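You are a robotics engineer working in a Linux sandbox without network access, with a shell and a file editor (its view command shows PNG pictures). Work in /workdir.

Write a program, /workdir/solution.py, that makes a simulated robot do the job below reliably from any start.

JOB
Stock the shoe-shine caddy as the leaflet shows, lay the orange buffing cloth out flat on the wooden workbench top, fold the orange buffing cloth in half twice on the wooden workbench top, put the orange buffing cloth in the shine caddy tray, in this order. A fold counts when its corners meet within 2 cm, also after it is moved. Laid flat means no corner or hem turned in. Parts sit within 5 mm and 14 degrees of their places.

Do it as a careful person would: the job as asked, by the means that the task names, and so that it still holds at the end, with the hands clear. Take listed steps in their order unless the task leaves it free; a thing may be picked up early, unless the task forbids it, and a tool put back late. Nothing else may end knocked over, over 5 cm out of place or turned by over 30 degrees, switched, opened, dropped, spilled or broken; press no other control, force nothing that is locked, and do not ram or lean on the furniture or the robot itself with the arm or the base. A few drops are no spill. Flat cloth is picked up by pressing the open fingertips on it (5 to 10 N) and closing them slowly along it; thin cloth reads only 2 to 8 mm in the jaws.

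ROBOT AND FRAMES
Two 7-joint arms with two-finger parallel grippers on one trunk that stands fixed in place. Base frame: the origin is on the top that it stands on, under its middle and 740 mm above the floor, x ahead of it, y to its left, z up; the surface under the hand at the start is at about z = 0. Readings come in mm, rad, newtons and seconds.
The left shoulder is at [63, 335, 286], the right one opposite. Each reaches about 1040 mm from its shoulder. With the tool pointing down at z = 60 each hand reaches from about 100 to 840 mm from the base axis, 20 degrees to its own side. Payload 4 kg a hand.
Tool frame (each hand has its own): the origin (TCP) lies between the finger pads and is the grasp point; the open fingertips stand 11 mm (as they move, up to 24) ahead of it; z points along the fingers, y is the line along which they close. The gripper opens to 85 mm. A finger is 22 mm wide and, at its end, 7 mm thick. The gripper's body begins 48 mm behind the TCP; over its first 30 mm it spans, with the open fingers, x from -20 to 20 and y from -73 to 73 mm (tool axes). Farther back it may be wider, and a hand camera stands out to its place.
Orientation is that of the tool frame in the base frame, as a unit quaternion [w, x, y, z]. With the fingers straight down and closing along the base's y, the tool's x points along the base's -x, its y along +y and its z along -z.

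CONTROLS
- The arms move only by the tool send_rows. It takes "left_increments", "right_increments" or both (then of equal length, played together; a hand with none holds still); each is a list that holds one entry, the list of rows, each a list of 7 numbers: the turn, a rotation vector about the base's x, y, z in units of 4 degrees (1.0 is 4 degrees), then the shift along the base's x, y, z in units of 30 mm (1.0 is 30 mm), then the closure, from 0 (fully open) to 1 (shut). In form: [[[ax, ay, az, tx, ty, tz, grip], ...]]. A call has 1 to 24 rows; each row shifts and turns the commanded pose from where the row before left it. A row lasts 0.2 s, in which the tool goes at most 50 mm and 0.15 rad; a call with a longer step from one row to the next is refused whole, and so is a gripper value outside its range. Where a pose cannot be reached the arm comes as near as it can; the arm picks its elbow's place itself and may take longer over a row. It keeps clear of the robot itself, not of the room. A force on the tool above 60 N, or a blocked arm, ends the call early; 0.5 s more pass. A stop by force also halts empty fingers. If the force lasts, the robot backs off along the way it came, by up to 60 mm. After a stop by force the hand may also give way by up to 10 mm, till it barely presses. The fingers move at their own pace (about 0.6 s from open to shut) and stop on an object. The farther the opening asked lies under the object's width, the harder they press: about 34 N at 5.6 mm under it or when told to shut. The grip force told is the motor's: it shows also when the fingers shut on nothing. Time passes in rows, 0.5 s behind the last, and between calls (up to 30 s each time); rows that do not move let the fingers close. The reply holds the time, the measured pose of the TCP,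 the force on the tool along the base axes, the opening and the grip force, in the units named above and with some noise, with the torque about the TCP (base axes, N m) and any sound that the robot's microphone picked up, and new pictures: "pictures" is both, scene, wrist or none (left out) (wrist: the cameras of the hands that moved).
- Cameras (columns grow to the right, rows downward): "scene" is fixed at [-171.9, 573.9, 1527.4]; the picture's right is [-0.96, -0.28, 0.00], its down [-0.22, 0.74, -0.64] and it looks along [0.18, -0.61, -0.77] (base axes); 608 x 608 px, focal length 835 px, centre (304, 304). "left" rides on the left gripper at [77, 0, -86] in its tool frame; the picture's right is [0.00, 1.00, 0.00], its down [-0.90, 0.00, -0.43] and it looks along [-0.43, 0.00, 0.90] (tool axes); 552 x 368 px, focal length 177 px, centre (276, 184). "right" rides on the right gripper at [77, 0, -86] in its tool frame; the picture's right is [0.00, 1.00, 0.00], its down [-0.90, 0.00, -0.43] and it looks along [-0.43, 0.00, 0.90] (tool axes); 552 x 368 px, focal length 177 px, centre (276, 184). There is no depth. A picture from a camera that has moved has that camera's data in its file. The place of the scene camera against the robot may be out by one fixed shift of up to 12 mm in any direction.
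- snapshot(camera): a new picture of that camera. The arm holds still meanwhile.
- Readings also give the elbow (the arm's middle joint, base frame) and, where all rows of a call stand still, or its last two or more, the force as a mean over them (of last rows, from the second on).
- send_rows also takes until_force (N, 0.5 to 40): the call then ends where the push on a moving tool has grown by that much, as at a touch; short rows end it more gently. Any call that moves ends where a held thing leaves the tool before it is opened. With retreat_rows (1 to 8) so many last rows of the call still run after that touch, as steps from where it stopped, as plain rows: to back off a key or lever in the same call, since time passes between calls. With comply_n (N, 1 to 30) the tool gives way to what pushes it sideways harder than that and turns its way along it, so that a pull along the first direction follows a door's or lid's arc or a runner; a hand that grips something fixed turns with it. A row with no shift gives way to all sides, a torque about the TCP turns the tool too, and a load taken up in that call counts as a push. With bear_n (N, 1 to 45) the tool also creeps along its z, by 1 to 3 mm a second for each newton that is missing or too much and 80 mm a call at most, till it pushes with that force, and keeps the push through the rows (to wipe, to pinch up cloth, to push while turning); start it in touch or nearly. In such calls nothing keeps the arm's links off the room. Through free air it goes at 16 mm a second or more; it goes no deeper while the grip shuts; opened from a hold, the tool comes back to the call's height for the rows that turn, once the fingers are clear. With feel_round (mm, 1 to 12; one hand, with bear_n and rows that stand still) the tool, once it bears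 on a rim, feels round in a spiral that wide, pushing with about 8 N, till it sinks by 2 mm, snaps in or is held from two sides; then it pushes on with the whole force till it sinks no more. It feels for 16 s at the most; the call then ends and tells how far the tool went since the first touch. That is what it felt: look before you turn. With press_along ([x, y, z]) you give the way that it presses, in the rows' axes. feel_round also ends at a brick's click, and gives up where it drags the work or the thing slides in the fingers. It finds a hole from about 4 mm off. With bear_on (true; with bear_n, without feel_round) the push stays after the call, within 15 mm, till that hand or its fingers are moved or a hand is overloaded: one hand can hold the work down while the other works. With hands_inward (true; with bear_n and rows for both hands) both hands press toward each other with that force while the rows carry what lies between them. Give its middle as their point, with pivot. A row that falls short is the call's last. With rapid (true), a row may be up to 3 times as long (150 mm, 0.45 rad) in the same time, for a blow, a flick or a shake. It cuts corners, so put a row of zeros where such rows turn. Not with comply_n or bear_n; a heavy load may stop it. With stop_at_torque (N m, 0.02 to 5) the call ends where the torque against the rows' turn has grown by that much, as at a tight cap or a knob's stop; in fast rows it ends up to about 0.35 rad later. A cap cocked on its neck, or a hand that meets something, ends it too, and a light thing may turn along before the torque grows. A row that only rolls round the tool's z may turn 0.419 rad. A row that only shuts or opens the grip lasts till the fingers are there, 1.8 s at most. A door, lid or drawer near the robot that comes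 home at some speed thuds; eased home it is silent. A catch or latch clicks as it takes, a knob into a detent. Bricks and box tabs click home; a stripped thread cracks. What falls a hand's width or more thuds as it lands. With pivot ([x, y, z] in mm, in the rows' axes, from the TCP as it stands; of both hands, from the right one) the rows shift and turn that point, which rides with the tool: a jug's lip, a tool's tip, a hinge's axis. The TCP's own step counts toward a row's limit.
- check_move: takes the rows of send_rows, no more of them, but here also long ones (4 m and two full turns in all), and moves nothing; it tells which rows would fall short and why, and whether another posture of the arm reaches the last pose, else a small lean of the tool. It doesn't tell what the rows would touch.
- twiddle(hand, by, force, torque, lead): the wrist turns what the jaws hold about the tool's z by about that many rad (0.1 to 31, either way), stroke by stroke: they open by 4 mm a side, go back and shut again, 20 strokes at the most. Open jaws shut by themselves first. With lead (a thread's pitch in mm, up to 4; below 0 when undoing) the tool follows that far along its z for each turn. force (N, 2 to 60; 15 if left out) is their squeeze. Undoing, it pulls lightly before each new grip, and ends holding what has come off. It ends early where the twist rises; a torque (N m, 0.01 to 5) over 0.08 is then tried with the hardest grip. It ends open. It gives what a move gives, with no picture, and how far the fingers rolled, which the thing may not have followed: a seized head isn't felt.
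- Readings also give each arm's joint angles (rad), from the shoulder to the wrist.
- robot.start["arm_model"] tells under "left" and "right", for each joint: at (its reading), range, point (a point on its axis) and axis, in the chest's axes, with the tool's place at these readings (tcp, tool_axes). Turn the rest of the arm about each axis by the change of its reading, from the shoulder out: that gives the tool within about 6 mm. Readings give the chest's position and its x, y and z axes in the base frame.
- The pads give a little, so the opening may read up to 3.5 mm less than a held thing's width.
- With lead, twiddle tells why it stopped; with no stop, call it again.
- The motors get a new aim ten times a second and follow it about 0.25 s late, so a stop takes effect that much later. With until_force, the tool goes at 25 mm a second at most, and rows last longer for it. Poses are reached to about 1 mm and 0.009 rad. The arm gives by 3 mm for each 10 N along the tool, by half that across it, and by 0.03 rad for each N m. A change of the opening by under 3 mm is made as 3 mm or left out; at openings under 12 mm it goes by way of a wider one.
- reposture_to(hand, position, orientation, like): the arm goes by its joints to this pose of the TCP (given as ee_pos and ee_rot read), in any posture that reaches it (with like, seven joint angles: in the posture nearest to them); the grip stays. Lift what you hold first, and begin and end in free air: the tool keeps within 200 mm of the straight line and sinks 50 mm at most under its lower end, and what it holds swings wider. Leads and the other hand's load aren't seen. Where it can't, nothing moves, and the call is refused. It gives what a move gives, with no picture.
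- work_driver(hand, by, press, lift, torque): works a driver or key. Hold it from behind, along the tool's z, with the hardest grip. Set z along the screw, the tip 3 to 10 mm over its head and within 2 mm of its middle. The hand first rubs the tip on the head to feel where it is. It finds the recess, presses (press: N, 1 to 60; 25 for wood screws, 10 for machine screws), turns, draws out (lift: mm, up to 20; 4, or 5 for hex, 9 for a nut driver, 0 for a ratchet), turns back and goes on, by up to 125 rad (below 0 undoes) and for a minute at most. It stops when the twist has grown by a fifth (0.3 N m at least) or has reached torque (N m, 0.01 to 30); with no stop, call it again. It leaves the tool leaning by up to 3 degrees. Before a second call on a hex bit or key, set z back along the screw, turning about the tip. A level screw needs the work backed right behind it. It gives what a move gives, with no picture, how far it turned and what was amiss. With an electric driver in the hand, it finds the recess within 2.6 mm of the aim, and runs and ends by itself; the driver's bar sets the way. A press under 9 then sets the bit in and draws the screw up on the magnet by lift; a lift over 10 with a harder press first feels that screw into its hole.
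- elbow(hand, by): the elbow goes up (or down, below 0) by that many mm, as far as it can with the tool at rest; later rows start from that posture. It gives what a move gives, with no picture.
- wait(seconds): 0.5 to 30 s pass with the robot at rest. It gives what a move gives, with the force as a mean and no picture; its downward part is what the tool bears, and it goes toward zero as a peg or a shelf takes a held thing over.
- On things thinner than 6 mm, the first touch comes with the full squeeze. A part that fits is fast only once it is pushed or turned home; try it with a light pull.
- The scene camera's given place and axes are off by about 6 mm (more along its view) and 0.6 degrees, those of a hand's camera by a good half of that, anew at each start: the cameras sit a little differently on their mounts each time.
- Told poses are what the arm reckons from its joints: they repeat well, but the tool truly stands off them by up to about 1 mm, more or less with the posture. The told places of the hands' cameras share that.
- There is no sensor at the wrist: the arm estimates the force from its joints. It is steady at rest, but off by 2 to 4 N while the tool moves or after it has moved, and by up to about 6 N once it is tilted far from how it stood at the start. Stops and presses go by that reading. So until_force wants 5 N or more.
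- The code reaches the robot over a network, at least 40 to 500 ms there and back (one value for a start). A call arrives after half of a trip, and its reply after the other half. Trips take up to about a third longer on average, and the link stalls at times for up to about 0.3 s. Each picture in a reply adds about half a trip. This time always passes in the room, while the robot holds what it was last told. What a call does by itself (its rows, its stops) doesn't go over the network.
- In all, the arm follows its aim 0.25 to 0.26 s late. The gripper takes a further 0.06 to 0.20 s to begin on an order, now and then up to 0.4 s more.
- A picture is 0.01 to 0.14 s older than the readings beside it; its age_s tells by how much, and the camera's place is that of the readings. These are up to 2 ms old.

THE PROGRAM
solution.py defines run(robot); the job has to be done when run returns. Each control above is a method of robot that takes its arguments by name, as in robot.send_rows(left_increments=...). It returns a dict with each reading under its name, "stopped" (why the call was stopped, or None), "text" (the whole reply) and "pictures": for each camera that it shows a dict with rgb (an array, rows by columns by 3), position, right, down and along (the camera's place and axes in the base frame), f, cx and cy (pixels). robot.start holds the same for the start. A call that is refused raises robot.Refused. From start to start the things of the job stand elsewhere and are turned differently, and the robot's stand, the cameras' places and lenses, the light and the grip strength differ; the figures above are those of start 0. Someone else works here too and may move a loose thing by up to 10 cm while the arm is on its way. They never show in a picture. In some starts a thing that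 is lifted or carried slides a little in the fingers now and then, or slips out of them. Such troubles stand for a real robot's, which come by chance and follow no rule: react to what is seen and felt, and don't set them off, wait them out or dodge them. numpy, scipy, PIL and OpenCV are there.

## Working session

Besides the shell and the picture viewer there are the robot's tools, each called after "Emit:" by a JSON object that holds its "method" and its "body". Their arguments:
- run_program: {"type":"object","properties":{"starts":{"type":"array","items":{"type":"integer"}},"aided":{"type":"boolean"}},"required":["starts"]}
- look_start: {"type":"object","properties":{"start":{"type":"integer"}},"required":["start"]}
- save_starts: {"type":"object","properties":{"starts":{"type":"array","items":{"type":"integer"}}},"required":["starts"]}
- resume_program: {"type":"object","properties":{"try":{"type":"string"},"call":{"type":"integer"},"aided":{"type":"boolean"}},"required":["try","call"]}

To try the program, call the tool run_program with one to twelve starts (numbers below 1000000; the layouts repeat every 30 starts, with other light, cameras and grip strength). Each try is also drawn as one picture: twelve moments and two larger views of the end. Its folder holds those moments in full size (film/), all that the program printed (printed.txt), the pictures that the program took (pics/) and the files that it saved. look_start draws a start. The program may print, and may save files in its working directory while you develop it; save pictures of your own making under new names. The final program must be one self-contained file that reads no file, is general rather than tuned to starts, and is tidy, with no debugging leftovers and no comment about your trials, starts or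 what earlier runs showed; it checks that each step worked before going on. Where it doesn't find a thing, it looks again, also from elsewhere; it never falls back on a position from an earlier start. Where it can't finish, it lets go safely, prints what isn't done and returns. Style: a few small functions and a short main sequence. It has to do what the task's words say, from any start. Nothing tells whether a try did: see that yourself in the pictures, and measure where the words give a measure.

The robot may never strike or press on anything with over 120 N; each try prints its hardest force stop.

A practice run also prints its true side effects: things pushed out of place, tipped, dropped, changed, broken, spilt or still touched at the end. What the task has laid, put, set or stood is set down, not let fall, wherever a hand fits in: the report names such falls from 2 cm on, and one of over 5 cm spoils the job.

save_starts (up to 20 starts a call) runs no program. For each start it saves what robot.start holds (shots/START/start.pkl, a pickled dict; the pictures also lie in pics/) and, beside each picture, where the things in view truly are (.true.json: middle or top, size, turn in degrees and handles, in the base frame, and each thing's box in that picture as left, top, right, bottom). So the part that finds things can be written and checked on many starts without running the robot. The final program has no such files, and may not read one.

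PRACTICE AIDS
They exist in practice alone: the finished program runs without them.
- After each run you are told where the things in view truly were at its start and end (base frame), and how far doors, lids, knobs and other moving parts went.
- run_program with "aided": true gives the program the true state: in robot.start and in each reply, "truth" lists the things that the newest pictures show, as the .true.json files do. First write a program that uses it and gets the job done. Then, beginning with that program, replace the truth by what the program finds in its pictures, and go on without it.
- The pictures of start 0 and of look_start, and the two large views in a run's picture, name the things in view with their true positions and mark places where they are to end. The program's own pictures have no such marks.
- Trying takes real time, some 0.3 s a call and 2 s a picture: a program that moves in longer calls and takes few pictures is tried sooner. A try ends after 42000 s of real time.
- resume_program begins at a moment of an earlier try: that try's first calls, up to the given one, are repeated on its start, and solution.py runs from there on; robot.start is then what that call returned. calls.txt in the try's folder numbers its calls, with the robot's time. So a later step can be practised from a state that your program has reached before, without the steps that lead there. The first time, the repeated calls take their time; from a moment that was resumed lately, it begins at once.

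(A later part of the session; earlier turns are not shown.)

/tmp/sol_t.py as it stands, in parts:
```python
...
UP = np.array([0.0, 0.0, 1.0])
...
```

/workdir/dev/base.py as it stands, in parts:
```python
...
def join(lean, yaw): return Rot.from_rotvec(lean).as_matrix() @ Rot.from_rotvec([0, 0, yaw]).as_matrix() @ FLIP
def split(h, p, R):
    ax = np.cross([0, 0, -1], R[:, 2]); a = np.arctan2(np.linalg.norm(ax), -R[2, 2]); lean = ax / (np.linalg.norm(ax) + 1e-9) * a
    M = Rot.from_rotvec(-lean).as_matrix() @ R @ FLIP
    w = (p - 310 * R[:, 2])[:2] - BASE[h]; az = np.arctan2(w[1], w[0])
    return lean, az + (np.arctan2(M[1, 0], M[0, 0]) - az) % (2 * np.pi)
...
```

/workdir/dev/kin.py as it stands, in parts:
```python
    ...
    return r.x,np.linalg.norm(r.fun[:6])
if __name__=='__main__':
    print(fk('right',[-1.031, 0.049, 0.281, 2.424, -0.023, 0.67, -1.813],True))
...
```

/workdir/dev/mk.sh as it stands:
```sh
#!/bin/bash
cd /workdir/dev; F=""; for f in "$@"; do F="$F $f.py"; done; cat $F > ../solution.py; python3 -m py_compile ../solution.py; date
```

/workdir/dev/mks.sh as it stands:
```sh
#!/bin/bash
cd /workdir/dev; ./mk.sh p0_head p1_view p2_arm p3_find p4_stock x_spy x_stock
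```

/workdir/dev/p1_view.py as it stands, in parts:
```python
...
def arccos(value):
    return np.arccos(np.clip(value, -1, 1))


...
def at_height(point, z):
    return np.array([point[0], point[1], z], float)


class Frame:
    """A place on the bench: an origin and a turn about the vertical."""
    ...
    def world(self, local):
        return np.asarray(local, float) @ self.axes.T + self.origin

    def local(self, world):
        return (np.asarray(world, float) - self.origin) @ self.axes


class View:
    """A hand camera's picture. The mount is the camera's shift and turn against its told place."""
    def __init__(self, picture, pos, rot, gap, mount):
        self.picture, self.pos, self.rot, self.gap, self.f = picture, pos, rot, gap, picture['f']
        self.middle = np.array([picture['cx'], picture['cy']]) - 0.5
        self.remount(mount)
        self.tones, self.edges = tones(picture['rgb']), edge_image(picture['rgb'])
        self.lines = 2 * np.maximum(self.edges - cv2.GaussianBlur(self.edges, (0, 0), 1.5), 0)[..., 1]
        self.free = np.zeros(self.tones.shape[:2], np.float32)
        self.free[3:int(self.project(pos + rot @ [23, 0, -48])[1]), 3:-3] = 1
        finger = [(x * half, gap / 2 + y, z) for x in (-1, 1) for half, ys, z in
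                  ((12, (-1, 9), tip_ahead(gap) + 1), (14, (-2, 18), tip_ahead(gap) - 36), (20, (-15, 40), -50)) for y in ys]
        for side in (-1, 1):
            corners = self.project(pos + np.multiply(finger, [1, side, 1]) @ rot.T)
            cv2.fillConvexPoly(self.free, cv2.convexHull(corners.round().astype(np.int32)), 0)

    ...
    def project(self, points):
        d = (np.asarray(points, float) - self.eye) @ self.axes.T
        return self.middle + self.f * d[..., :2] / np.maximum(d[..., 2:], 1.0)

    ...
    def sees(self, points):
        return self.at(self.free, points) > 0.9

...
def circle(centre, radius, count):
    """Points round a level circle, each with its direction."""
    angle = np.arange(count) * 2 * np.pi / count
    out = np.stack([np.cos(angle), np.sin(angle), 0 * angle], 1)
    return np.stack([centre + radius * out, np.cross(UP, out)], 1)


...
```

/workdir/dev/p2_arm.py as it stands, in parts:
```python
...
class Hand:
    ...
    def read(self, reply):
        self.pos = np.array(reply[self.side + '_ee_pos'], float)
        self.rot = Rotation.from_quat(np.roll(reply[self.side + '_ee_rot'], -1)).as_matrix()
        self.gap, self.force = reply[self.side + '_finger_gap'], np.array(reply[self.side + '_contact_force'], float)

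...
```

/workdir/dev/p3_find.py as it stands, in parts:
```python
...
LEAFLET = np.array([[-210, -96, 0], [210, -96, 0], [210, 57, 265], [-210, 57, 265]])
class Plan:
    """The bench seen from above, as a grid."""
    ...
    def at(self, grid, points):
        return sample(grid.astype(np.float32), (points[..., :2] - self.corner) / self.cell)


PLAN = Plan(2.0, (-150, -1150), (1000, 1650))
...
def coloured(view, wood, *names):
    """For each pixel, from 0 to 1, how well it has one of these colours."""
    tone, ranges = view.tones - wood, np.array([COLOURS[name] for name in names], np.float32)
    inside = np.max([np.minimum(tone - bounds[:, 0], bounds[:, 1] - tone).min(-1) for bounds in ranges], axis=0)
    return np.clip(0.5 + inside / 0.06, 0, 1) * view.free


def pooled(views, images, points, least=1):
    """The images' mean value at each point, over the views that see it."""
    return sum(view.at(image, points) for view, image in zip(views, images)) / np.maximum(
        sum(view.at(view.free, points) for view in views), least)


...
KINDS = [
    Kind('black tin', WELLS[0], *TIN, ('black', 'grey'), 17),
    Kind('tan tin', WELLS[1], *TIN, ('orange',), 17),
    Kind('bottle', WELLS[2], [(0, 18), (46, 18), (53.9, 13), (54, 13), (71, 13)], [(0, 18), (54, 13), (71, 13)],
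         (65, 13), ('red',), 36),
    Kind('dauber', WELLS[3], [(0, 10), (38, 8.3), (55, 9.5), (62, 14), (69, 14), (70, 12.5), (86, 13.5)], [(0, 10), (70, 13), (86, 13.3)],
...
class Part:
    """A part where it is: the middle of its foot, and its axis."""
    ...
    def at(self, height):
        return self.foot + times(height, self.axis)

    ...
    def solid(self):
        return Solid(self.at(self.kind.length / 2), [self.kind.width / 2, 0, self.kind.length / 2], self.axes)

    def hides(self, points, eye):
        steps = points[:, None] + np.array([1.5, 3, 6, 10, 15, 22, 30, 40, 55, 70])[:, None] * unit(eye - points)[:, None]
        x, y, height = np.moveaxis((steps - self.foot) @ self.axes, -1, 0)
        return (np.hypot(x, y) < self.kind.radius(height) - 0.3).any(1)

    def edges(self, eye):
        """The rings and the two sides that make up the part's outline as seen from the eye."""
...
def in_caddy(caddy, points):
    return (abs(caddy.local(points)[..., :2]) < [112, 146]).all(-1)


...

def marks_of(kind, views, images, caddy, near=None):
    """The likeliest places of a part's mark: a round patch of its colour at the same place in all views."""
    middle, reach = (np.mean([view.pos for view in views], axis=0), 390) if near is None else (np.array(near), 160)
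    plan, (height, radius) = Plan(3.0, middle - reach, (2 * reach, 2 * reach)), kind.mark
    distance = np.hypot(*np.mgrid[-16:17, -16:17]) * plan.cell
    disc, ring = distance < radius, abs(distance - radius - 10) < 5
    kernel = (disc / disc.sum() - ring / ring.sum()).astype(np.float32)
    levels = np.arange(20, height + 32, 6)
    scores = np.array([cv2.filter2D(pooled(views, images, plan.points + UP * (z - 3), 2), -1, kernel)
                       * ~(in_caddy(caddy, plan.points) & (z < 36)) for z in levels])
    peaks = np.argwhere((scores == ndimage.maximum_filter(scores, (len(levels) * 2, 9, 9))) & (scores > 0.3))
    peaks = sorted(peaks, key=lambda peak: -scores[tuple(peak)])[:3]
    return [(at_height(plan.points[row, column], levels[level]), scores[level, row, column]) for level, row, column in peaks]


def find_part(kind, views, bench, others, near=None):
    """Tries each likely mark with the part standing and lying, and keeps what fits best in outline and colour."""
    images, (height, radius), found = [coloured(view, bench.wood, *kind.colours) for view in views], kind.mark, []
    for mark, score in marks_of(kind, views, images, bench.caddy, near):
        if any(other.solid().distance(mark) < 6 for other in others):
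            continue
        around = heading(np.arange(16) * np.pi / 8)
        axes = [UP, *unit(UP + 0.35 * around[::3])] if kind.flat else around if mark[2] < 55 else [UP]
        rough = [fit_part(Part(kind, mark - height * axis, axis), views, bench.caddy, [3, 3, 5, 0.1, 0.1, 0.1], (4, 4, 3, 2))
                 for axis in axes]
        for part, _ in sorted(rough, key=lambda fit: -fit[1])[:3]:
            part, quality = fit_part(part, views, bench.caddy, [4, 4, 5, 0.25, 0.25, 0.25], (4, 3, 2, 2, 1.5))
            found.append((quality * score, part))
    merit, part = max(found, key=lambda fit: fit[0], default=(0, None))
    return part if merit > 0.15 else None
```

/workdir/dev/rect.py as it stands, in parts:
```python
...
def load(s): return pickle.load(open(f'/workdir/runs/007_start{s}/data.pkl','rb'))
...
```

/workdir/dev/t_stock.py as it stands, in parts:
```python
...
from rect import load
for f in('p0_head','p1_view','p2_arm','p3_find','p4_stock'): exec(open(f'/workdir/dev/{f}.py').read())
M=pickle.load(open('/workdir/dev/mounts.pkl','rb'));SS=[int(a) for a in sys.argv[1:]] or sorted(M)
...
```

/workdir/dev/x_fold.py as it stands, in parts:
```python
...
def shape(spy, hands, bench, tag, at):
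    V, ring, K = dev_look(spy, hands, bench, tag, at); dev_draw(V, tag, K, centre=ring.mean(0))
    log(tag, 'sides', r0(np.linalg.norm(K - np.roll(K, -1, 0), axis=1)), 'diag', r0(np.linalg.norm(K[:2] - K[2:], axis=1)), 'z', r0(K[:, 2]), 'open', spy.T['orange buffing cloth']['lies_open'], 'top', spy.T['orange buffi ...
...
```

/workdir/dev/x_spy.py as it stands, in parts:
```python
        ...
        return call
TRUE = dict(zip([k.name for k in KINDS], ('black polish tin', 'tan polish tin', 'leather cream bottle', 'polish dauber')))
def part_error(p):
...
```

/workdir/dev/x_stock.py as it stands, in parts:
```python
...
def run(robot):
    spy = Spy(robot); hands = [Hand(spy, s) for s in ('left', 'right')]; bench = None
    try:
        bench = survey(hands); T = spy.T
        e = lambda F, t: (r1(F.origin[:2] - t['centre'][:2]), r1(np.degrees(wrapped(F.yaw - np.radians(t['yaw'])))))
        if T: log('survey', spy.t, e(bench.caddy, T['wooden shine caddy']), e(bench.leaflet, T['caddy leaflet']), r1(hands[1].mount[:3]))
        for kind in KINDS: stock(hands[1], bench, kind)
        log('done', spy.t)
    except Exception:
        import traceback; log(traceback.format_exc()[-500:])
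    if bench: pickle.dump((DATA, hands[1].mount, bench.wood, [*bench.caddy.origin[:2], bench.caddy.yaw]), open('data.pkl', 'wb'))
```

```bash
cd /workdir
for s in 1 8 18 2 25; do echo "== $s"; grep -v "^  File\|~~\|^Traceback\|^    " runs/038_start$s/log.txt | cut -c1-170; done; for s in 12 14; do echo == $s;  grep -v "^  File\|~~\|^Traceback\|^    " runs/038_start$s/log.txt | tail -n +17| cut -c1-150; done
```

```text
== 1
survey 50.6 ([-0.1, -0.2], -0.2) ([-0.9, -0.1], -0.5) [-2.8, 3.0, 0.5]
parts 59 ('bla', [-1.4, 0.7, -1.4], 1, 0) ('tan', [-54.2, 195.1, -3.8], 17, 0) ('bot', [-1.6, 0.2, -6.2], 1, 0) ('dau', [-305.3, 227.5, 9.1], 9, 86) 
close 72 ('bla', [-0.8, -0.4, 1.5], 3, 0) 
<run_path>.Unfinished: the hand cannot get at the black tin

== 8
survey 60.3 ([0.5, 0.2], -0.1) ([-1.6, 0.7], 0.2) [-0.8, 1.2, -2.3]
parts 71 ('bla', [3.1, 1.5, -6.6], 16, 0) ('tan', [-57.5, 265.5, 9.2], 20, 0) ('bot', [0.4, 4.9, -4.4], 8, 0) ('dau', [-171.2, 299.2, 39.0], 95, 86) 
close 88 ('bla', [-0.3, -0.3, 1.0], 2, 0) 
<run_path>.Unfinished: the hand cannot get at the black tin

== 18
survey 53.0 ([1.3, 0.2], -0.0) ([0.1, 0.9], -0.6) [-0.8, -0.4, 10.8]
parts 62 ('bla', [55.0, 251.1, 6.8], 13, 23) ('tan', [100.8, 249.6, 12.3], 9, 0) ('bot', [1.1, 0.8, -1.2], 90, 90) ('dau', [2.1, 0.9, -0.9], 1, 0) 
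close 76 ('bla', [59.3, 265.1, 4.2], 2, 23) 
<run_path>.Unfinished: the hand cannot get at the black tin

== 2
  ! 11.5 the left upper arm leant on something, up to 17 N
  ! 12.4 the left upper arm leant on something, up to 10 N
  ! 18.4 the left upper arm leant on something, up to 24 N
  ! 19.3 the left upper arm leant on something, up to 8 N
  ! 20.6 the left upper arm leant on something, up to 8 N
  ! 24.4 the left upper arm leant on something, up to 23 N
  ! 25.3 the left upper arm leant on something, up to 16 N
  ! 26.5 the left upper arm leant on something, up to 17 N
  ! 29.2 the left upper arm leant on something, up to 19 N
  ! 30.1 the left upper arm leant on something, up to 15 N
  ! 32.9 the left upper arm leant on something, up to 16 N
  ! 40.4 the left upper arm leant on something, up to 24 N
  ! 41.7 the left upper arm leant on something, up to 13 N
  ! 45.8 the left upper arm leant on something, up to 18 N
  ! 49.7 the left upper arm leant on something, up to 23 N
  ! 53.6 the left upper arm leant on something, up to 24 N
survey 53.6 ([0.1, -0.1], 0.2) ([8.7, -4.7], -0.1) [-0.5, -1.4, -5.7]
  ! 56.4 the left upper arm leant on something, up to 15 N
  ! 58.8 the left upper arm leant on something, up to 15 N
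  ! 59.6 the left upper arm leant on something, up to 15 N
  ! 62.3 the left upper arm leant on something, up to 18 N
parts 62 ('bla', [0.1, -0.6, -1.1], 2, 0) ('tan', [-98.6, 299.2, -10.3], 4, 0) ('bot', [-0.2, 1.2, -0.7], 91, 90) ('dau', [-370.6, -29.4, 29.9], 77, 86) 
  ! 66.4 the left upper arm leant on something, up to 13 N
  ! 69.8 the left upper arm leant on something, up to 13 N
  ! 71.4 the left upper arm leant on something, up to 16 N
  ! 77.0 the left upper arm leant on something, up to 19 N
close 77 ('bla', [0.3, -0.6, 0.9], 1, 0) 
  ! 79.7 the left upper arm leant on something, up to 22 N
  ! 90.6 the left upper arm leant on something, up to 19 N
  ! 93.0 the left upper arm leant on something, up to 21 N
 plan 93 [260, -30] 2 take z [0.1, 0.5, -0.9] give z [0.5, 0.2, -0.9] y [0.3, -0.9, 0.0] high 128
near 93 ('bla', [-0.0, -0.7, 1.4], 1, 0) ('bla', [0.2, -0.6, 0.9], 1, 0) [81.8]
  ! 95.4 the left upper arm leant on something, up to 19 N
  ! 97.8 the left upper arm leant on something, up to 23 N
  ! 99.7 the left upper arm leant on something, up to 11 N
  ! 103.7 the left upper arm leant on something, up to 22 N
held 104 ('bla', [-0.4, -0.5, 0.5], 0, 1) ('bla', [-0.3, -0.6, 0.1], 1, 1) [98.9]
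  ! 105.0 the left upper arm leant on something, up to 15 N
  ! 107.7 the left upper arm leant on something, up to 12 N
  down 108 [-1.0, -0.3, 0.2]
  ! 109.6 the left upper arm leant on something, up to 12 N
  ! 111.5 the left upper arm leant on something, up to 12 N
  ! 113.3 the left upper arm leant on something, up to 20 N
  ! 116.3 the left upper arm leant on something, up to 22 N
  ! 117.8 the left upper arm leant on something, up to 25 N
  ! 123.4 the left upper arm leant on something, up to 18 N
close 123 ('bla', [0.6, -0.7, 0.9], 1, 0) 
  ! 125.9 the left upper arm leant on something, up to 21 N
  ! 133.5 the left upper arm leant on something, up to 21 N
  ! 135.1 the left upper arm leant on something, up to 20 N
  ! 140.8 the left upper arm leant on something, up to 18 N
close 141 ('tan', [-73.3, 456.7, 7.4], 16, 0) 
<run_path>.Unfinished: the hand cannot get at the tan tin

== 25
survey 51.6 ([0.5, 0.4], -0.1) ([-1.6, 1.3], 0.3) [-4.6, 3.3, 4.7]
parts 60 ('bla', [0.0, 0.9, -2.4], 1, 0) ('tan', [0.0, 1.0, 0.8], 1, 0) ('bot', [0.0, 0.5, -1.4], 89, 90) ('dau', [71.6, 187.0, 7.8], 96, 86) 
close 73 ('bla', [-0.1, -0.2, 1.3], 2, 0) 
 plan 83 [240, -30] 2 take z [0.2, 0.4, -0.9] give z [0.4, 0.3, -0.9] y [0.6, -0.8, 0.0] high 98
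near 83 ('bla', [-0.3, -0.4, 0.7], 2, 0) ('bla', [-0.2, -0.3, 1.2], 2, 0) [84.3]
held 92 ('bla', [0.0, 0.0, 1.2], 0, 2) ('bla', [-0.4, -0.5, -0.7], 1, 2) [80.5]
  down 96 [-0.3, 0.5, -0.1]
close 114 ('bla', [0.8, -0.4, 1.4], 2, 0) 
close 131 ('tan', [0.0, -0.2, 1.3], 2, 0) 
 plan 141 [260, -18] 4.5 take z [0.1, 0.3, -1.0] give z [0.2, 0.2, -1.0] y [0.6, -0.8, 0.0] high 128
near 141 ('tan', [0.2, -0.4, -0.1], 1, 0) ('tan', [0.1, -0.1, 1.1], 1, 0) [99.2]
held 151 ('tan', [0.3, -0.0, 1.3], 0, 1) ('tan', [-0.1, -0.4, 0.0], 1, 1) [99.6]
  down 154 [-0.1, 0.2, -0.4]
close 172 ('tan', [0.5, 0.5, 0.8], 1, 0) 
close 188 ('bot', [-0.3, -0.8, 0.9], 91, 90) 
 plan 193 [90, -75] 10 take z [0.0, 0.3, -1.0] give z [-0.3, 0.9, -0.3] y [0.9, 0.3, 0.0] high 105
near 193 ('bot', [-0.3, 1.2, -2.5], 91, 90) ('bot', [-0.3, -0.2, -0.6], 91, 90) [68.8]
  ! 202.7 stopped in row 19 (right hand): the held thing left the tool; the commanded pose is now the measured one
close 223 None 
parts 232 ('bla', [1.3, -7.4, 8.6], 2, 0) ('tan', [395.5, 186.3, -21.5], 34, 0) ('bot', [1.3, 2.2, -1.7], 89, 90) ('dau', [72.2, 187.5, 6.5], 99, 86) 
close 246 ('bot', [0.2, 0.1, -0.2], 91, 90) 
<run_path>.Unfinished: the hand cannot get at the bottle

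== 12
survey 51.7 ([0.4, 0.2], 0.1) ([-2.1, 0.1], 0.8) [-2.1, 0.4, 3.3]
  ! 54.6 the left upper arm leant on something, up to 24 N
  ! 57.0 the left upper arm leant on something, up to 23 N
  ! 57.9 the left upper arm leant on something, up to 19 N
  ! 61.2 the left upper arm leant on something, up to 24 N
parts 61 ('bla', [-0.4, -0.3, -1.4], 2, 0) ('tan', [-1.4, 0.8, -1.8], 3, 0) ('bot', [-0.4, -1.3, -4.8], 1, 0) ('dau', [-379.6, -13.4, 38.4], 88, 86) 
  ! 64.7 the left upper arm leant on something, up to 24 N
  ! 68.2 the left upper arm leant on something, up to 24 N
  ! 69.7 the left upper arm leant on something, up to 26 N
  ! 75.3 the left upper arm leant on something, up to 23 N
close 75 ('bla', [0.2, -0.7, 0.9], 2, 0) 
  ! 80.6 the left upper arm leant on something, up to 25 N
 plan 81 [0, 0] 7 take z [0.0, -0.0, -1.0] give z [0.0, 0.0, -1.0] y [0.0, 1.0, 0.0] high 126
near 81 ('bla', [0.2, -0.7, -0.1], 1, 0) ('bla', [-0.1, -0.6, 0.6], 1, 0) [99.0]
  ! 82.1 the left upper arm leant on something, up to 20 N
  ! 84.6 the left upper arm leant on something, up to 20 N
  ! 87.2 the left upper arm leant on something, up to 20 N
  ! 91.5 the left upper arm leant on something, up to 28 N
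held 92 ('bla', [0.2, -0.9, 0.3], 0, 1) ('bla', [0.6, -0.9, 0.2], 0, 1) [99.2]
  ! 92.8 the left upper arm leant on something, up to 19 N
  ! 95.5 the left upper arm leant on something, up to 18 N
  down 96 [0.5, -0.5, -0.2]
  ! 97.4 the left upper arm leant on something, up to 18 N
  ! 99.3 the left upper arm leant on something, up to 20 N
  ! 101.0 the left upper arm leant on something, up to 28 N
  ! 111.4 the left upper arm leant on something, up to 28 N
  ! 112.9 the left upper arm leant on something, up to 26 N
  ! 118.5 the left upper arm leant on something, up to 24 N
close 118 ('bla', [0.3, -0.7, 1.0], 1, 0) 
  ! 121.0 the left upper arm leant on something, up to 26 N
  ! 128.5 the left upper arm leant on something, up to 27 N
  ! 130.0 the left upper arm leant on something, up to 22 N
  ! 135.6 the left upper arm leant on something, up to 23 N
close 136 ('tan', [-0.1, -0.3, 1.4], 1, 0) 
  ! 139.4 the left upper arm leant on something, up to 26 N
 plan 139 [110, 0] 7 take z [0.0, -0.0, -1.0] give z [0.0, 0.0, -1.0] y [-1.0, 0.0, 0.0] high 126
near 139 ('tan', [-0.1, -0.0, 0.7], 1, 0) ('tan', [-0.0, -0.3, 1.3], 1, 0) [99.1]
  ! 141.2 the left upper arm leant on something, up to 24 N
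  ! 143.8 the left upper arm leant on something, up to 22 N
  ! 145.6 the left upper arm leant on something, up to 17 N
  ! 149.6 the left upper arm leant on something, up to 24 N
held 150 ('tan', [0.4, -0.8, 1.7], 1, 1) ('tan', [0.3, -0.2, 0.3], 1, 1) [99.0]
  ! 151.0 the left upper arm leant on something, up to 23 N
  ! 153.7 the left upper arm leant on something, up to 22 N
  down 154 [-0.1, -0.6, -1.1]
  ! 155.5 the left upper arm leant on something, up to 20 N
  ! 157.4 the left upper arm leant on something, up to 22 N
  ! 159.1 the left upper arm leant on something, up to 22 N
  ! 165.1 the left upper arm leant on something, up to 28 N
  ! 166.5 the left upper arm leant on something, up to 22 N
  ! 172.1 the left upper arm leant on something, up to 23 N
close 172 ('tan', [0.2, -0.7, 1.7], 1, 0) 
  ! 174.6 the left upper arm leant on something, up to 25 N
  ! 181.9 the left upper arm leant on something, up to 27 N
  ! 183.4 the left upper arm leant on something, up to 25 N
  ! 189.0 the left upper arm leant on something, up to 23 N
close 189 ('bot', [0.6, -0.2, -1.0], 0, 0) 
  ! 195.4 the left upper arm leant on something, up to 24 N
 plan 195 [170, 0] 16 take z [-0.0, -0.0, -1.0] give z [0.0, 0.0, -1.0] y [-0.2, -1.0, 0.0] high 109
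near 195 ('bot', [-2.2, -0.3, -2.9], 1, 0) ('bot', [0.3, -0.5, 0.1], 1, 0) [69.8]
  ! 197.0 the left upper arm leant on something, up to 24 N
  ! 199.6 the left upper arm leant on something, up to 24 N
  ! 201.2 the left upper arm leant on something, up to 19 N
  ! 204.8 the left upper arm leant on something, up to 23 N
held 205 ('bot', [-0.0, -0.4, -0.6], 0, 1) ('bot', [-2.0, -0.0, -0.9], 2, 1) [83.3]
  ! 206.3 the left upper arm leant on something, up to 22 N
  ! 209.1 the left upper arm leant on something, up to 23 N
  down 209 [0.6, 0.3, -0.2]
  ! 211.2 the left upper arm leant on something, up to 23 N
  ! 213.0 the left upper arm leant on something, up to 22 N
  ! 214.9 the left upper arm leant on something, up to 22 N
  ! 217.3 the left upper arm leant on something, up to 21 N
  ! 218.9 the left upper arm leant on something, up to 23 N
  ! 224.5 the left upper arm leant on something, up to 23 N
close 224 ('bot', [0.3, 0.1, 2.6], 1, 0) 
  ! 226.8 the left upper arm leant on something, up to 25 N
  ! 233.9 the left upper arm leant on something, up to 27 N
  ! 235.4 the left upper arm leant on something, up to 25 N
  ! 240.9 the left upper arm leant on something, up to 22 N
close 241 None 
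  ! 243.2 the left upper arm leant on something, up to 25 N
  ! 247.0 the left upper arm leant on something, up to 27 N
  ! 247.9 the left upper arm leant on something, up to 23 N
  ! 250.7 the left upper arm leant on something, up to 26 N
parts 251 ('bla', [-1.2, -0.8, -0.6], 3, 0) ('tan', [93.3, 239.7, -15.9], 7, 0) ('bot', [-3.7, 1.7, 2.2], 6, 0) ('dau', [-125.9, 237.0, 27.2], 4, 86) 
  ! 254.4 the left upper arm leant on something, up to 25 N
  ! 259.0 the left upper arm leant on something, up to 24 N
  ! 260.5 the left upper arm leant on something, up to 25 N
  ! 266.5 the left upper arm leant on something, up to 25 N
  ! 268.0 the left upper arm leant on something, up to 23 N
close 268 None 
  ! 270.9 the left upper arm leant on something, up to 22 N
  ! 273.4 the left upper arm leant on something, up to 23 N
  ! 274.3 the left upper arm leant on something, up to 20 N
  ! 276.9 the left upper arm leant on something, up to 22 N
parts 277 ('bla', [-2.3, -0.4, -2.2], 5, 0) ('tan', [-1.9, -0.1, -1.0], 7, 0) ('bot', [-2.6, -0.5, -2.5], 6, 0) ('dau', [-185.9, 258.3, 4.6], 96, 86) 
  ! 280.3 the left upper arm leant on something, up to 24 N
  ! 284.6 the left upper arm leant on something, up to 26 N
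  ! 286.1 the left upper arm leant on something, up to 20 N
  ! 292.0 the left upper arm leant on something, up to 26 N
close 292 ('dau', [-310.4, 368.0, 36.5], 97, 86) 
<run_path>.Unfinished: the hand cannot get at the dauber

== 14
close 220 ('tan', [0.4, 0.3, 1.2], 0, 0) 
close 238 ('bot', [0.1, -0.4, 1.6], 92, 90) 
 plan 243 [90, -75] 10 take z [-0.0, 0.3, -1.0] give z [-0.3, 0.9, -0.3] y [0.9, 0.3, 0.0] high 105
near 243 ('bot', [0.1, 1.4, -1.6], 92, 90) ('bot', [0.1, -0.3, 0.7], 91, 90) [65.0]
held 258 ('bot', [0.1, -0.5, 1.0], 0, 1) ('bot', [-1.5, 4.5, -4.7], 3, 1) [65.0]
  down 262 [0.3, 0.5, -1.0]
close 287 ('bot', [0.6, 0.5, 0.3], 1, 0) 
close 306 None 
parts 316 ('bla', [0.6, -3.6, 5.1], 2, 0) ('bot', [-2.1, 4.4, -6.0], 1, 0) ('dau', [-2.5, 2.0, 4.0], 94, 86) 
close 332 ('dau', [-0.4, 0.4, 1.4], 89, 86) 
 plan 338 [90, -75] 5 take z [0.0, 0.2, -1.0] give z [-0.8, 0.5, -0.3] y [0.5, 0.9, 0.0] high 136
near 338 ('dau', [-0.2, 0.7, -1.6], 85, 86) ('dau', [-0.4, 0.2, 1.3], 88, 86) [78.6]
  ! 345.5 stopped in row 5 (right hand): the held thing left the tool; the commanded pose is now the measured one
close 365 ('dau', [-0.2, 0.1, 0.9], 87, 86) 
 plan 370 [90, -75] 5 take z [0.0, 0.2, -1.0] give z [-0.8, 0.5, -0.3] y [0.5, 0.9, 0.0] high 136
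near 370 ('dau', [-0.3, 1.1, 1.3], 88, 86) ('dau', [-0.3, 0.2, 1.3], 87, 86) [79.7]
held 384 ('dau', [1.2, -0.5, 1.1], 0, 0) ('dau', [1.3, -0.5, 1.1], 0, 0) [95.1]
  down 388 [0.6, -0.5, -0.0]
close 412 ('dau', [0.1, 1.0, 0.2], 1, 0) 
done 412.5
```

```bash
cd /workdir; head -8 runs/038_start2/moves.txt | cut -c1-260; head -5 runs/038_start6/moves.txt | cut -c1-260; grep -c leant runs/038_start*/log.txt | tr '\n' ' '; ls runs/038_start2/film | head -3; python3 - <<'E'
import pickle,cv2,numpy as np
o=[]
for s in (1,8,18):
    D=pickle.load(open(f'runs/038_start{s}/data.pkl','rb'))[0];d=D[0]
    o.append(np.hstack([v[0]['rgb'][:290,:,::-1] for v in d['views']]))
cv2.imwrite('view/a.jpg',np.vstack(o),[1,88])
import glob
f=sorted(glob.glob('runs/038_start2/film/*'));a=cv2.imread(f[3]);b=cv2.imread('shots/2/pics/000_scene.png');print(a.shape)
h=608;a=cv2.resize(a,(int(a.shape[1]*h/a.shape[0]),h));cv2.imwrite('view/b.jpg',np.hstack([a,b]),[1,88])
E
```

```text
1 1.3 survey<run send   l[537.8, -73.0, 400.4] F[2, -1, 1] g85.3 q[0.7, 0.7, -0.0, 0.7, 0.1, 1.6, 2.4] r[407.9, -564.5, 400.5] F[1, 1, 0] g85.3 q[-0.2, 0.3, 0.5, 1.3, -0.1, 1.6, -2.4]
#   ! 11.5 the left upper arm leant on something, up to 17 N
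2 11.5 swing<stand_by repo   l[289.8, 269.5, 389.3] F[1, -3, 3] g85.3 q[0.2, -0.2, -0.0, 1.8, 0.0, 1.6, -0.9]
#   ! 12.4 the left upper arm leant on something, up to 10 N
3 12.4 travel<look_from send   r[408.0, -564.5, 400.1] F[1, 1, 0] g85.3 q[-0.2, 0.3, 0.5, 1.3, -0.1, 1.6, -2.4]
#   ! 18.4 the left upper arm leant on something, up to 24 N
4 18.4 swing<travel repo   r[300.0, -619.6, 430.1] F[1, 2, 0] g85.3 q[-0.8, 0.1, 0.1, 1.3, -0.0, 1.7, -0.6]
#   ! 19.3 the left upper arm leant on something, up to 8 N
1 1.0 survey<run send   l[372.4, -52.9, 399.5] F[3, 1, -2] g85.1 q[0.9, 0.4, 0.1, 1.0, -0.0, 1.7, 2.3] r[415.7, -619.6, 400.5] F[-1, 0, -1] g85.1 q[-0.4, 0.4, 0.4, 1.1, -0.1, 1.7, -2.3]
#   ! 10.8 the left upper arm leant on something, up to 17 N
2 10.8 swing<stand_by repo   l[290.8, 269.1, 388.6] F[0, -5, 0] g85.1 q[0.3, -0.2, 0.0, 1.8, 0.0, 1.6, -0.9]
#   ! 11.6 the left upper arm leant on something, up to 16 N
3 11.6 travel<look_from send   r[415.4, -619.8, 399.6] F[-1, 0, 0] g85.1 q[-0.4, 0.4, 0.4, 1.1, -0.1, 1.7, -2.3]
runs/038_start0/log.txt:0 runs/038_start1/log.txt:0 runs/038_start12/log.txt:92 runs/038_start14/log.txt:0 runs/038_start18/log.txt:0 runs/038_start2/log.txt:43 runs/038_start23/log.txt:0 runs/038_start25/log.txt:0 runs/038_start29/log.txt:90 runs/038_start3/log.txt:0 runs/038_start6/log.txt:90 runs/038_start8/log.txt:0 00_0s.png
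01_18s.png
02_30s.png
(400, 640, 3)
```

View /workdir/view/a.jpg

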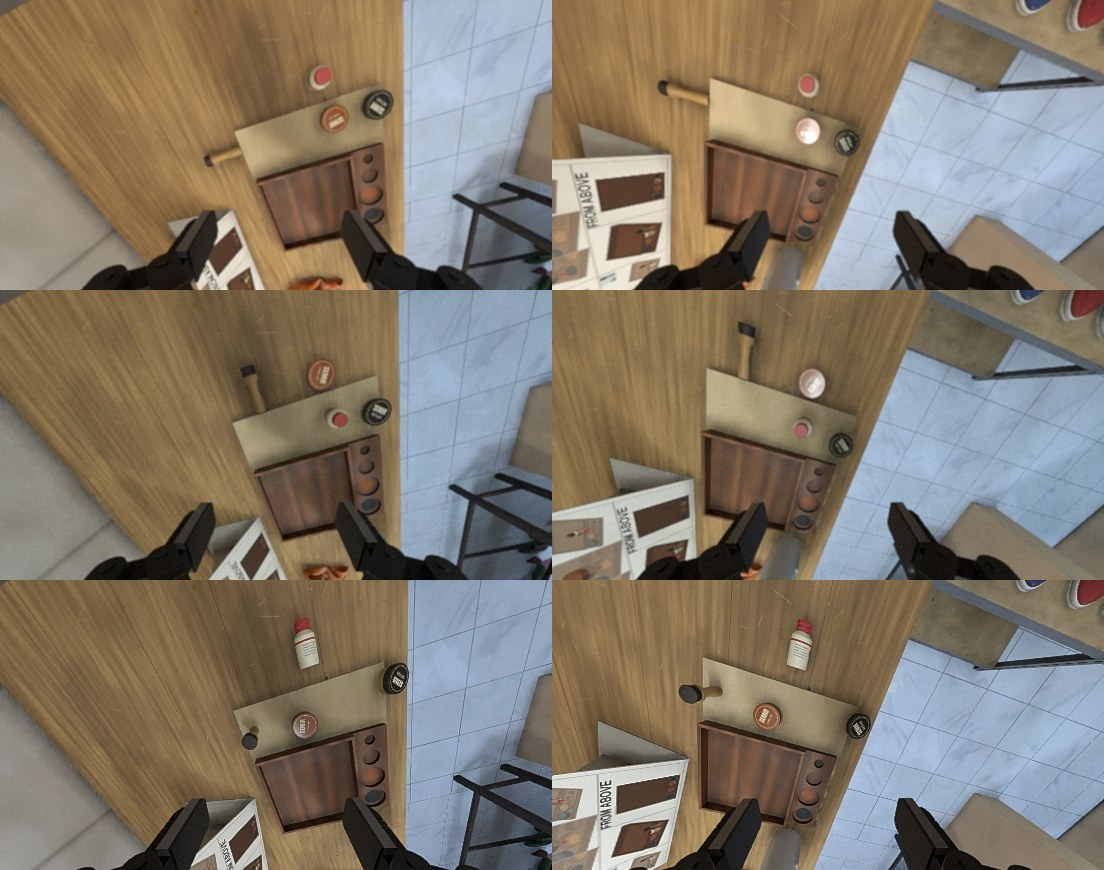

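View /workdir/view/b.jpg

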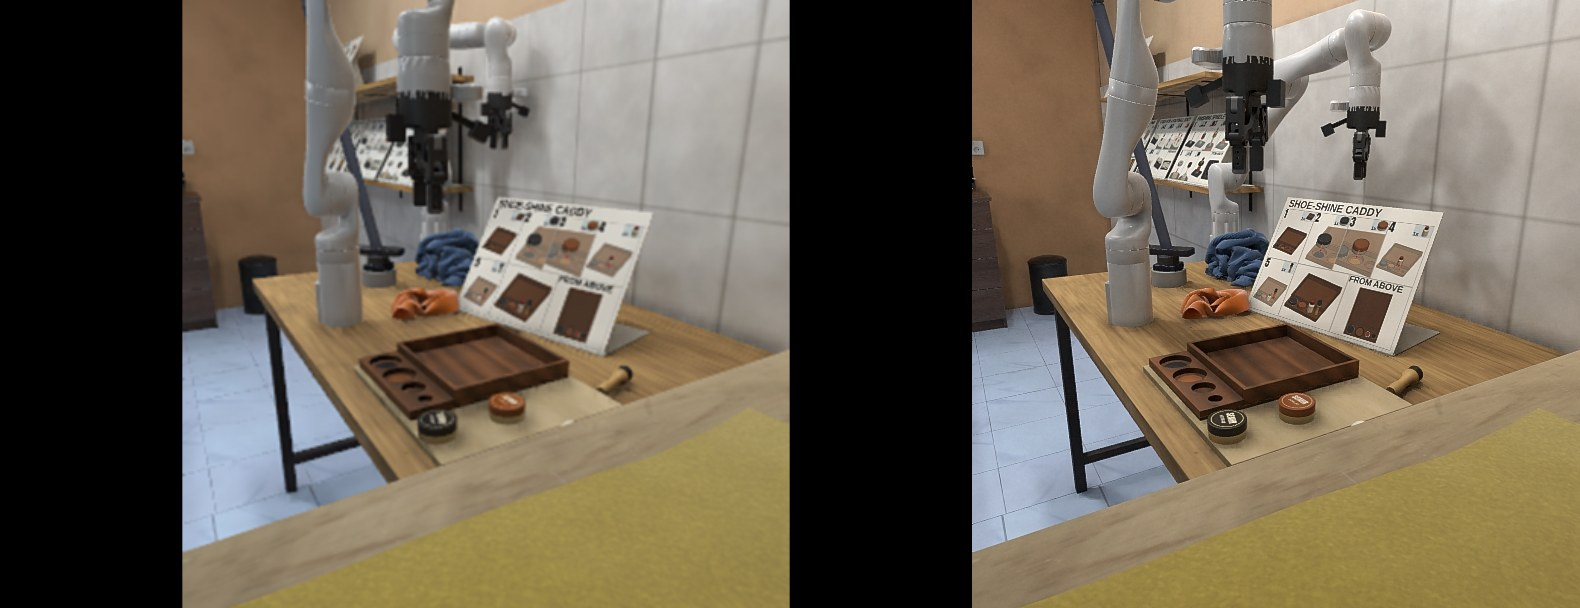

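```bash
cd /workdir; python3 - <<'E'
s=open('dev/p1_view.py').read()
s=s.replace("self.lines = 2 * np.maximum(self.edges - cv2.GaussianBlur(self.edges, (0, 0), 1.5), 0)[..., 1]","self.lines = cv2.GaussianBlur(cv2.morphologyEx(self.edges[..., 1], cv2.MORPH_TOPHAT, np.ones((7, 7))), (0, 0), 0.5)")
open('dev/p1_view.py','w').write(s)
s=open('dev/p3_find.py').read()
a=s.index("def marks_of");b=s.index("        around = heading")
s=s[:a]+'''def marks_of(kind, views, bench, near):
    """The likeliest places of a part's mark: a round patch of its colour at the same place in all views.

    The wells, whose floors are coloured too, are searched only from near by.
    """
    middle, reach = (np.mean([view.pos for view in views], axis=0), 390) if near is None else (near, 150)
    plan, (height, radius) = Plan(3.0, np.subtract(middle, reach), (2 * reach, 2 * reach)), kind.mark
    images = [coloured(view, bench.wood, *kind.colours) for view in views]
    for view, image in zip(views, images):
        if ((bench.leaflet.world(LEAFLET) - view.eye) @ view.axes[2]).min() > 0:
            cv2.fillConvexPoly(image, view.project(bench.leaflet.world(LEAFLET)).round().astype(np.int32), 0)
    distance = np.hypot(*np.mgrid[-16:17, -16:17]) * plan.cell
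    disc, ring = distance < radius, abs(distance - radius - 10) < 5
    kernel = (disc / disc.sum() - ring / ring.sum()).astype(np.float32)
    inside, levels = in_caddy(bench.caddy, plan.points), np.arange(18, height + 32, 6)
    open_to = (PLAN.at(bench.top, plan.points) > 0.5) & ~(inside & (bench.caddy.local(plan.points)[..., 1] < -65) & (near is None))
    scores = np.array([cv2.filter2D(pooled(views, images, plan.points + UP * (z - 3), 2), -1, kernel)
                       * open_to * ~(inside & (z < 36)) for z in levels])
    peaks = np.argwhere((scores == ndimage.maximum_filter(scores, (len(levels) * 2, 9, 9))) & (scores > 0.15))
    peaks = sorted(peaks, key=lambda peak: -scores[tuple(peak)])[:4]
    return [(at_height(plan.points[row, column], levels[level]), scores[level, row, column]) for level, row, column in peaks]


def find_part(kind, views, bench, others, near=None):
    """Tries each likely mark with the part standing and lying, and keeps what fits best in outline and colour."""
    height, found = kind.mark[0], []
    for mark, score in marks_of(kind, views, bench, near):
        if any(other.solid().distance(mark) < 6 for other in others):
            continue
'''+s[b:]
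s=s.replace("found.append((quality * score, part))","found.append((quality * score ** 0.5, part))")
open('dev/p3_find.py','w').write(s)
E
cat > dev/t_rec.py <<'E'
# replay recorded views: t_rec.py RUN tag [starts]
import sys,pickle,glob,time
for f in('p0_head','p1_view','p2_arm','p3_find'): exec(open(f'/workdir/dev/{f}.py').read().replace("return part if merit >","MER.append(merit)\n    return part if merit >"))
MER=[];TRUE=dict(zip([k.name for k in KINDS],('black polish tin','tan polish tin','leather cream bottle','polish dauber')));KN={k.name:k for k in KINDS}
class B: pass
def err(p,T):
    if p is None: return 'None'
    t=T[TRUE[p.kind.name]];e=p.at(p.kind.length/2)-t['centre'];return f"{p.kind.name[:3]} {e[0]:.1f},{e[1]:.1f},{e[2]:.1f} t{np.degrees(arccos(p.axis[2]))-t['tilt']:.0f}"
def recs(run,tag,starts=()):
    for f in sorted(glob.glob(f'/workdir/runs/{run}_*/data.pkl'),key=lambda d:int(d.split('start')[1].split('/')[0])):
        s=int(f.split('start')[1].split('/')[0])
        if starts and s not in starts: continue
        D,mount,wood,c=pickle.load(open(f,'rb'))[:4]
        for d in D:
            if d['tag']!=tag: continue
            T=d['T'];b=B();b.wood=wood;b.caddy=Frame(*c);L=T['caddy leaflet'];b.leaflet=Frame(*L['centre'][:2],np.radians(L['yaw']))
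            l=b.caddy.local(PLAN.points);b.top=(l[...,1]>-205)&(l[...,1]<590)&(l[...,0]<560)
            yield s,d,T,b,[View(*v,mount) for v in d['views']]
if __name__=='__main__':
  for s,d,T,b,V in recs(sys.argv[1],sys.argv[2],[int(a) for a in sys.argv[3:]]):
    MER.clear()
    if d['tag']=='parts':
        got=[];o=[]
        for k in KINDS: p=find_part(k,V,b,got);got+=[p] if p else [];o.append(err(p,T))
        print(s,round(d['t']),' | '.join(o),np.round(MER,2))
    else:
        near=np.mean([v.pos for v in V],0);o=[];got=[]
        for k in KINDS:
            if np.linalg.norm((T[TRUE[k.name]]['centre']-near)[:2])<75 or (d['parts'][0] and d['parts'][0][0]==k.name): p=find_part(k,V,b,got,near);o.append(err(p,T));got+=[p] if p else []
        print(s,round(d['t']),' | '.join(o),np.round(MER,2))
E
python3 dev/t_rec.py 038 parts; python3 dev/t_rec.py 038 close 0 1 2 12 14 18 23
```

```text
0 59 bla 1.0,0.6,-0.6 t0 | tan -7.1,1.7,-10.5 t30 | bot -3.3,5.1,-2.3 t12 | dau 1.6,1.0,-0.1 t2 [0.5  0.28 0.52 0.75]
1 59 bla -0.9,0.2,0.3 t1 | tan -2.4,-10.6,-13.2 t37 | bot -1.6,0.2,-6.0 t0 | dau -1.5,-0.7,2.4 t8 [0.5  0.26 0.62 0.36]
2 62 bla -0.1,-0.5,-1.1 t1 | tan -226.4,184.6,-17.4 t21 | bot -0.2,1.2,-0.7 t1 | dau -1.6,2.4,-1.9 t-1 [0.91 0.23 0.68 0.44]
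3 58 bla -0.3,0.3,-0.3 t-1 | tan -0.4,-0.0,-0.1 t1 | bot -4.0,5.0,-2.1 t12 | dau 0.6,0.2,-1.0 t2 [0.68 0.79 0.53 0.81]
6 60 bla 0.2,-0.2,-0.9 t1 | tan 0.7,0.6,-1.3 t0 | bot -1.4,2.4,-2.9 t6 | dau 1.1,2.7,-2.1 t1 [0.91 0.83 0.59 0.81]
8 71 bla 3.7,-6.1,-3.4 t27 | tan -0.6,0.8,-2.0 t2 | bot 0.4,4.9,-4.5 t8 | dau -0.8,2.2,2.0 t7 [0.47 0.4  0.49 0.52]
12 61 bla -0.7,-0.6,-1.2 t1 | tan -0.7,0.5,-2.3 t1 | bot -27.5,-14.1,19.9 t92 | dau -1.2,-0.1,-1.7 t1 [0.81 0.57 0.33 0.43]
12 251 bla 269.1,228.1,-10.6 t15 | tan -38.3,315.1,21.3 t7 | bot -67.8,33.1,-40.4 t97 | dau -1.4,-0.3,-0.9 t1 [0.21 0.47 0.39 0.43]
12 277 None | None | bot -13.9,8.4,-39.6 t76 | dau -1.8,-1.1,1.1 t-1 [0.12 0.08 0.4  0.37]
14 70 bla -0.7,0.4,0.2 t1 | tan -49.4,292.1,-16.8 t23 | bot -0.1,0.8,0.0 t-0 | dau -2.2,1.8,3.6 t7 [0.56 0.19 0.64 0.48]
14 316 None | None | bot -17.5,23.7,-35.3 t97 | dau -2.5,2.0,3.9 t8 [0.12 0.12 0.39 0.47]
18 62 bla 11.2,-4.0,10.9 t20 | tan 1.7,1.4,-2.5 t2 | bot 1.1,0.8,-1.2 t-0 | dau 2.1,0.9,-0.8 t1 [0.42 0.56 0.69 0.85]
23 55 bla -0.8,1.0,-2.7 t2 | tan 0.5,0.1,-2.1 t-1 | bot 0.2,4.1,-5.4 t7 | dau -1.3,1.3,-2.3 t2 [0.56 0.71 0.59 0.76]
25 60 bla 0.0,1.2,-2.0 t1 | tan 0.6,0.9,-1.0 t0 | bot 0.0,0.5,-1.4 t-1 | dau -0.0,0.8,-1.2 t0 [0.98 0.65 0.68 0.43]
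25 232 bla 136.9,-205.1,7.6 t18 | tan 63.3,111.6,-23.3 t11 | bot 1.3,2.2,-1.8 t-1 | dau -0.1,0.8,-1.0 t0 [0.25 0.21 0.6  0.4 ]
29 60 bla 0.4,1.3,-0.8 t3 | tan -0.5,1.5,-0.0 t3 | bot -0.1,2.3,-8.4 t1 | dau -0.3,3.2,-1.4 t2 [0.6  0.78 0.57 0.78]
0 73 bla 0.3,0.8,1.3 t2 [0.86]
0 112 bla 0.4,-0.6,1.3 t2 [0.93]
0 130 tan 0.4,-0.1,1.6 t2 [0.74]
0 168 bla 0.3,0.1,1.5 t1 | tan -0.2,0.3,1.6 t2 [0.92 0.7 ]
0 185 bot 0.4,0.3,-2.4 t1 [0.49]
0 221 tan 0.1,0.2,1.6 t1 | bot 2.2,-0.2,0.5 t1 [0.58 0.51]
0 239 dau -0.6,-0.5,0.2 t1 [0.6]
0 274 bot 0.3,0.5,0.4 t1 | dau 1.1,-0.0,0.9 t1 [0.53 0.57]
1 72 bla -0.8,-0.3,1.8 t2 [0.93]
2 77 bla 0.2,-0.6,1.0 t1 [0.92]
2 123 bla 0.6,-0.7,0.9 t1 [0.94]
2 141 tan 43.8,152.6,11.5 t28 [0.2]
12 75 bla 0.2,-0.7,1.0 t1 [0.92]
12 118 bla 0.2,-0.7,0.9 t1 [0.92]
12 136 tan -0.1,-0.4,1.4 t1 [0.77]
12 172 bla 0.5,-1.1,1.5 t1 | tan 0.2,-0.8,1.6 t2 [0.94 0.7 ]
12 189 bot 0.6,-0.2,-1.0 t0 [0.61]
12 224 tan 0.0,-0.6,0.9 t0 | bot 1.4,0.7,-0.5 t1 [0.64 0.6 ]
12 241 bla 0.5,-1.0,1.2 t2 | tan -0.1,-0.2,1.3 t1 [0.94 0.72]
12 268  []
12 292 dau -338.6,377.0,-4.7 t5 [0.19]
14 86 bla -0.3,0.6,1.0 t2 [0.9]
14 128 bla 0.2,0.7,0.9 t1 [0.94]
14 147 tan -29.3,12.8,22.7 t21 [0.21]
14 174 tan -0.6,0.3,1.0 t1 [0.76]
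14 220 bla 0.1,0.7,1.1 t0 | tan 0.3,0.2,1.0 t0 [0.95 0.7 ]
14 238 bot 0.1,-0.4,1.6 t2 [0.6]
14 287 tan 0.3,0.9,0.9 t0 | bot 0.6,0.5,0.2 t1 [0.59 0.54]
14 306  []
14 332 dau -0.4,0.4,1.4 t3 [0.55]
14 365 dau -0.2,0.1,0.9 t1 [0.56]
14 412 bot -1.0,0.4,-1.4 t3 | dau 0.0,1.0,0.2 t0 [0.54 0.54]
18 76 bla 62.4,263.6,-0.9 t-7 [0.31]
23 68 bla -0.2,-0.2,0.8 t1 | dau 0.4,0.1,0.8 t1 [0.93 0.53]
23 109 bla 0.2,-0.5,1.1 t1 [0.92]
23 126 tan 0.0,-0.1,1.8 t2 [0.82]
23 165 bla 0.3,-0.7,1.5 t1 | tan -0.4,-0.2,1.5 t1 [0.94 0.69]
23 181 bot -0.4,0.1,-3.1 t0 [0.49]
23 214 tan -0.5,-0.5,1.0 t0 | bot 0.7,-0.0,-0.8 t1 [0.62 0.53]
23 231 dau 1.0,-0.5,-0.9 t2 [0.56]
23 263 bot -1.2,0.7,-0.9 t1 | dau 0.4,-0.5,-0.2 t1 [0.54 0.54]
```

```bash
cd /workdir; grep -h "^held" runs/038_start*/log.txt | grep -v "'bla'\|'tan'" | cut -c1-120; grep -h "down\|felt" runs/038_start*/log.txt | awk '{printf "%s %s %s %s; ", $1,$3,$4,$5}'; cat > dev/t_held.py <<'E'
exec(open('/workdir/dev/t_rec.py').read().split("if __name__")[0])
crops=[]
for s,d,T,b,V in recs(sys.argv[1],'held',[int(a) for a in sys.argv[2:]]):
    v=V[0];n,foot,axis=d['parts'][0];p=Part(KN[n],foot,axis)
    if p.kind.flat and s not in(0,): continue
    im=cv2.resize(v.picture['rgb'][:,:,::-1],None,fx=2,fy=2,interpolation=cv2.INTER_CUBIC);E=p.edges(v.eye);E=E[~p.hides(E[:,0],v.eye)&v.sees(E[:,0])]
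    for x in v.project(E[:,0]):cv2.circle(im,tuple((x*2+.5).round().astype(int).tolist()),1,(0,255,0),-1)
    crops.append(cv2.getRectSubPix(im,(260,330),tuple(map(float,v.project(p.at(p.kind.length/2))*2+[0,20]))))
crops+=[crops[0]*0]*(-len(crops)%5)
cv2.imwrite('/workdir/view/a.jpg',np.vstack([np.hstack(crops[i:i+5]) for i in range(0,len(crops),5)]),[1,90])
E
python3 dev/t_held.py 038 0 6 14 23
```

```text
held 198 ('bot', [0.2, 0.3, -1.1], 0, 0) ('bot', [1.8, 2.1, -0.0], 2, 0) [84.9]
held 255 ('dau', [0.9, -2.3, 0.6], 1, 4) ('dau', [0.7, -1.4, 3.3], 4, 4) [64.3]
held 205 ('bot', [-0.0, -0.4, -0.6], 0, 1) ('bot', [-2.0, -0.0, -0.9], 2, 1) [83.3]
held 258 ('bot', [0.1, -0.5, 1.0], 0, 1) ('bot', [-1.5, 4.5, -4.7], 3, 1) [65.0]
held 384 ('dau', [1.2, -0.5, 1.1], 0, 0) ('dau', [1.3, -0.5, 1.1], 0, 0) [95.1]
held 193 ('bot', [0.2, 0.7, 0.0], 0, 1) ('bot', [1.7, 2.7, -3.1], 2, 1) [82.1]
held 242 ('dau', [0.6, -0.1, -0.5], 0, 1) ('dau', [0.2, -0.3, 1.6], 1, 1) [65.7]
held 205 ('bot', [0.8, -0.3, -0.5], 1, 1) ('bot', [1.2, -0.3, -5.4], 8, 1) [71.5]
held 257 ('dau', [1.2, 0.4, 0.9], 0, 1) ('dau', [-0.8, 1.7, -2.1], 0, 1) [63.8]
held 188 ('bot', [-0.5, 0.6, -1.0], 0, 0) ('bot', [0.7, 2.2, -0.6], 2, 0) [83.6]
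held 241 ('dau', [-0.1, -0.3, -0.5], 0, 1) ('dau', [-0.3, 0.4, 0.7], 0, 1) [61.1]
held 271 ('dau', [0.8, -0.5, 1.4], 0, 1) ('dau', [0.8, -1.4, 4.0], 1, 1) [68.4]
held 198 ('bot', [0.1, -0.2, -1.8], 0, 0) ('bot', [-1.6, 1.0, -2.1], 2, 0) [78.2]
held 250 ('dau', [0.9, -1.0, 0.8], 0, 1) ('dau', [0.8, -0.8, 1.4], 1, 1) [63.2]
down [0.3, 0.6, -0.0]; down [1.5, -0.9, 0.3]; down [0.2, 0.2, -0.6]; down [0.0, 0.0, 2.6]; down [0.5, -0.5, -0.2]; down [-0.1, -0.6, -1.1]; down [0.6, 0.3, -0.2]; down [-0.5, -0.4, 0.8]; down [0.3, 0.6, -0.0]; down [0.3, 0.5, -1.0]; down [0.6, -0.5, -0.0]; down [-1.0, -0.3, 0.2]; down [0.3, -0.5, 0.3]; down [0.6, -0.4, 0.1]; down [-0.1, 0.2, -1.0]; down [-0.5, -0.2, 0.8]; down [-0.3, 0.5, -0.1]; down [-0.1, 0.2, -0.4]; down [-0.4, 0.5, 0.6]; down [0.6, -0.2, -0.4]; down [-0.5, 1.5, -1.5]; down [0.1, 0.6, -1.1]; down [-0.1, 0.4, -0.4]; down [-0.2, 0.1, 0.3]; down [0.0, -0.7, -0.8]; down [-0.5, -0.5, -0.1]; down [0.2, 0.1, 2.9]; down [-0.3, -0.5, -0.2]; down [-0.3, -0.4, 0.2]; down [0.2, 0.8, -1.4]; down [0.2, -0.1, 0.5]; 
```

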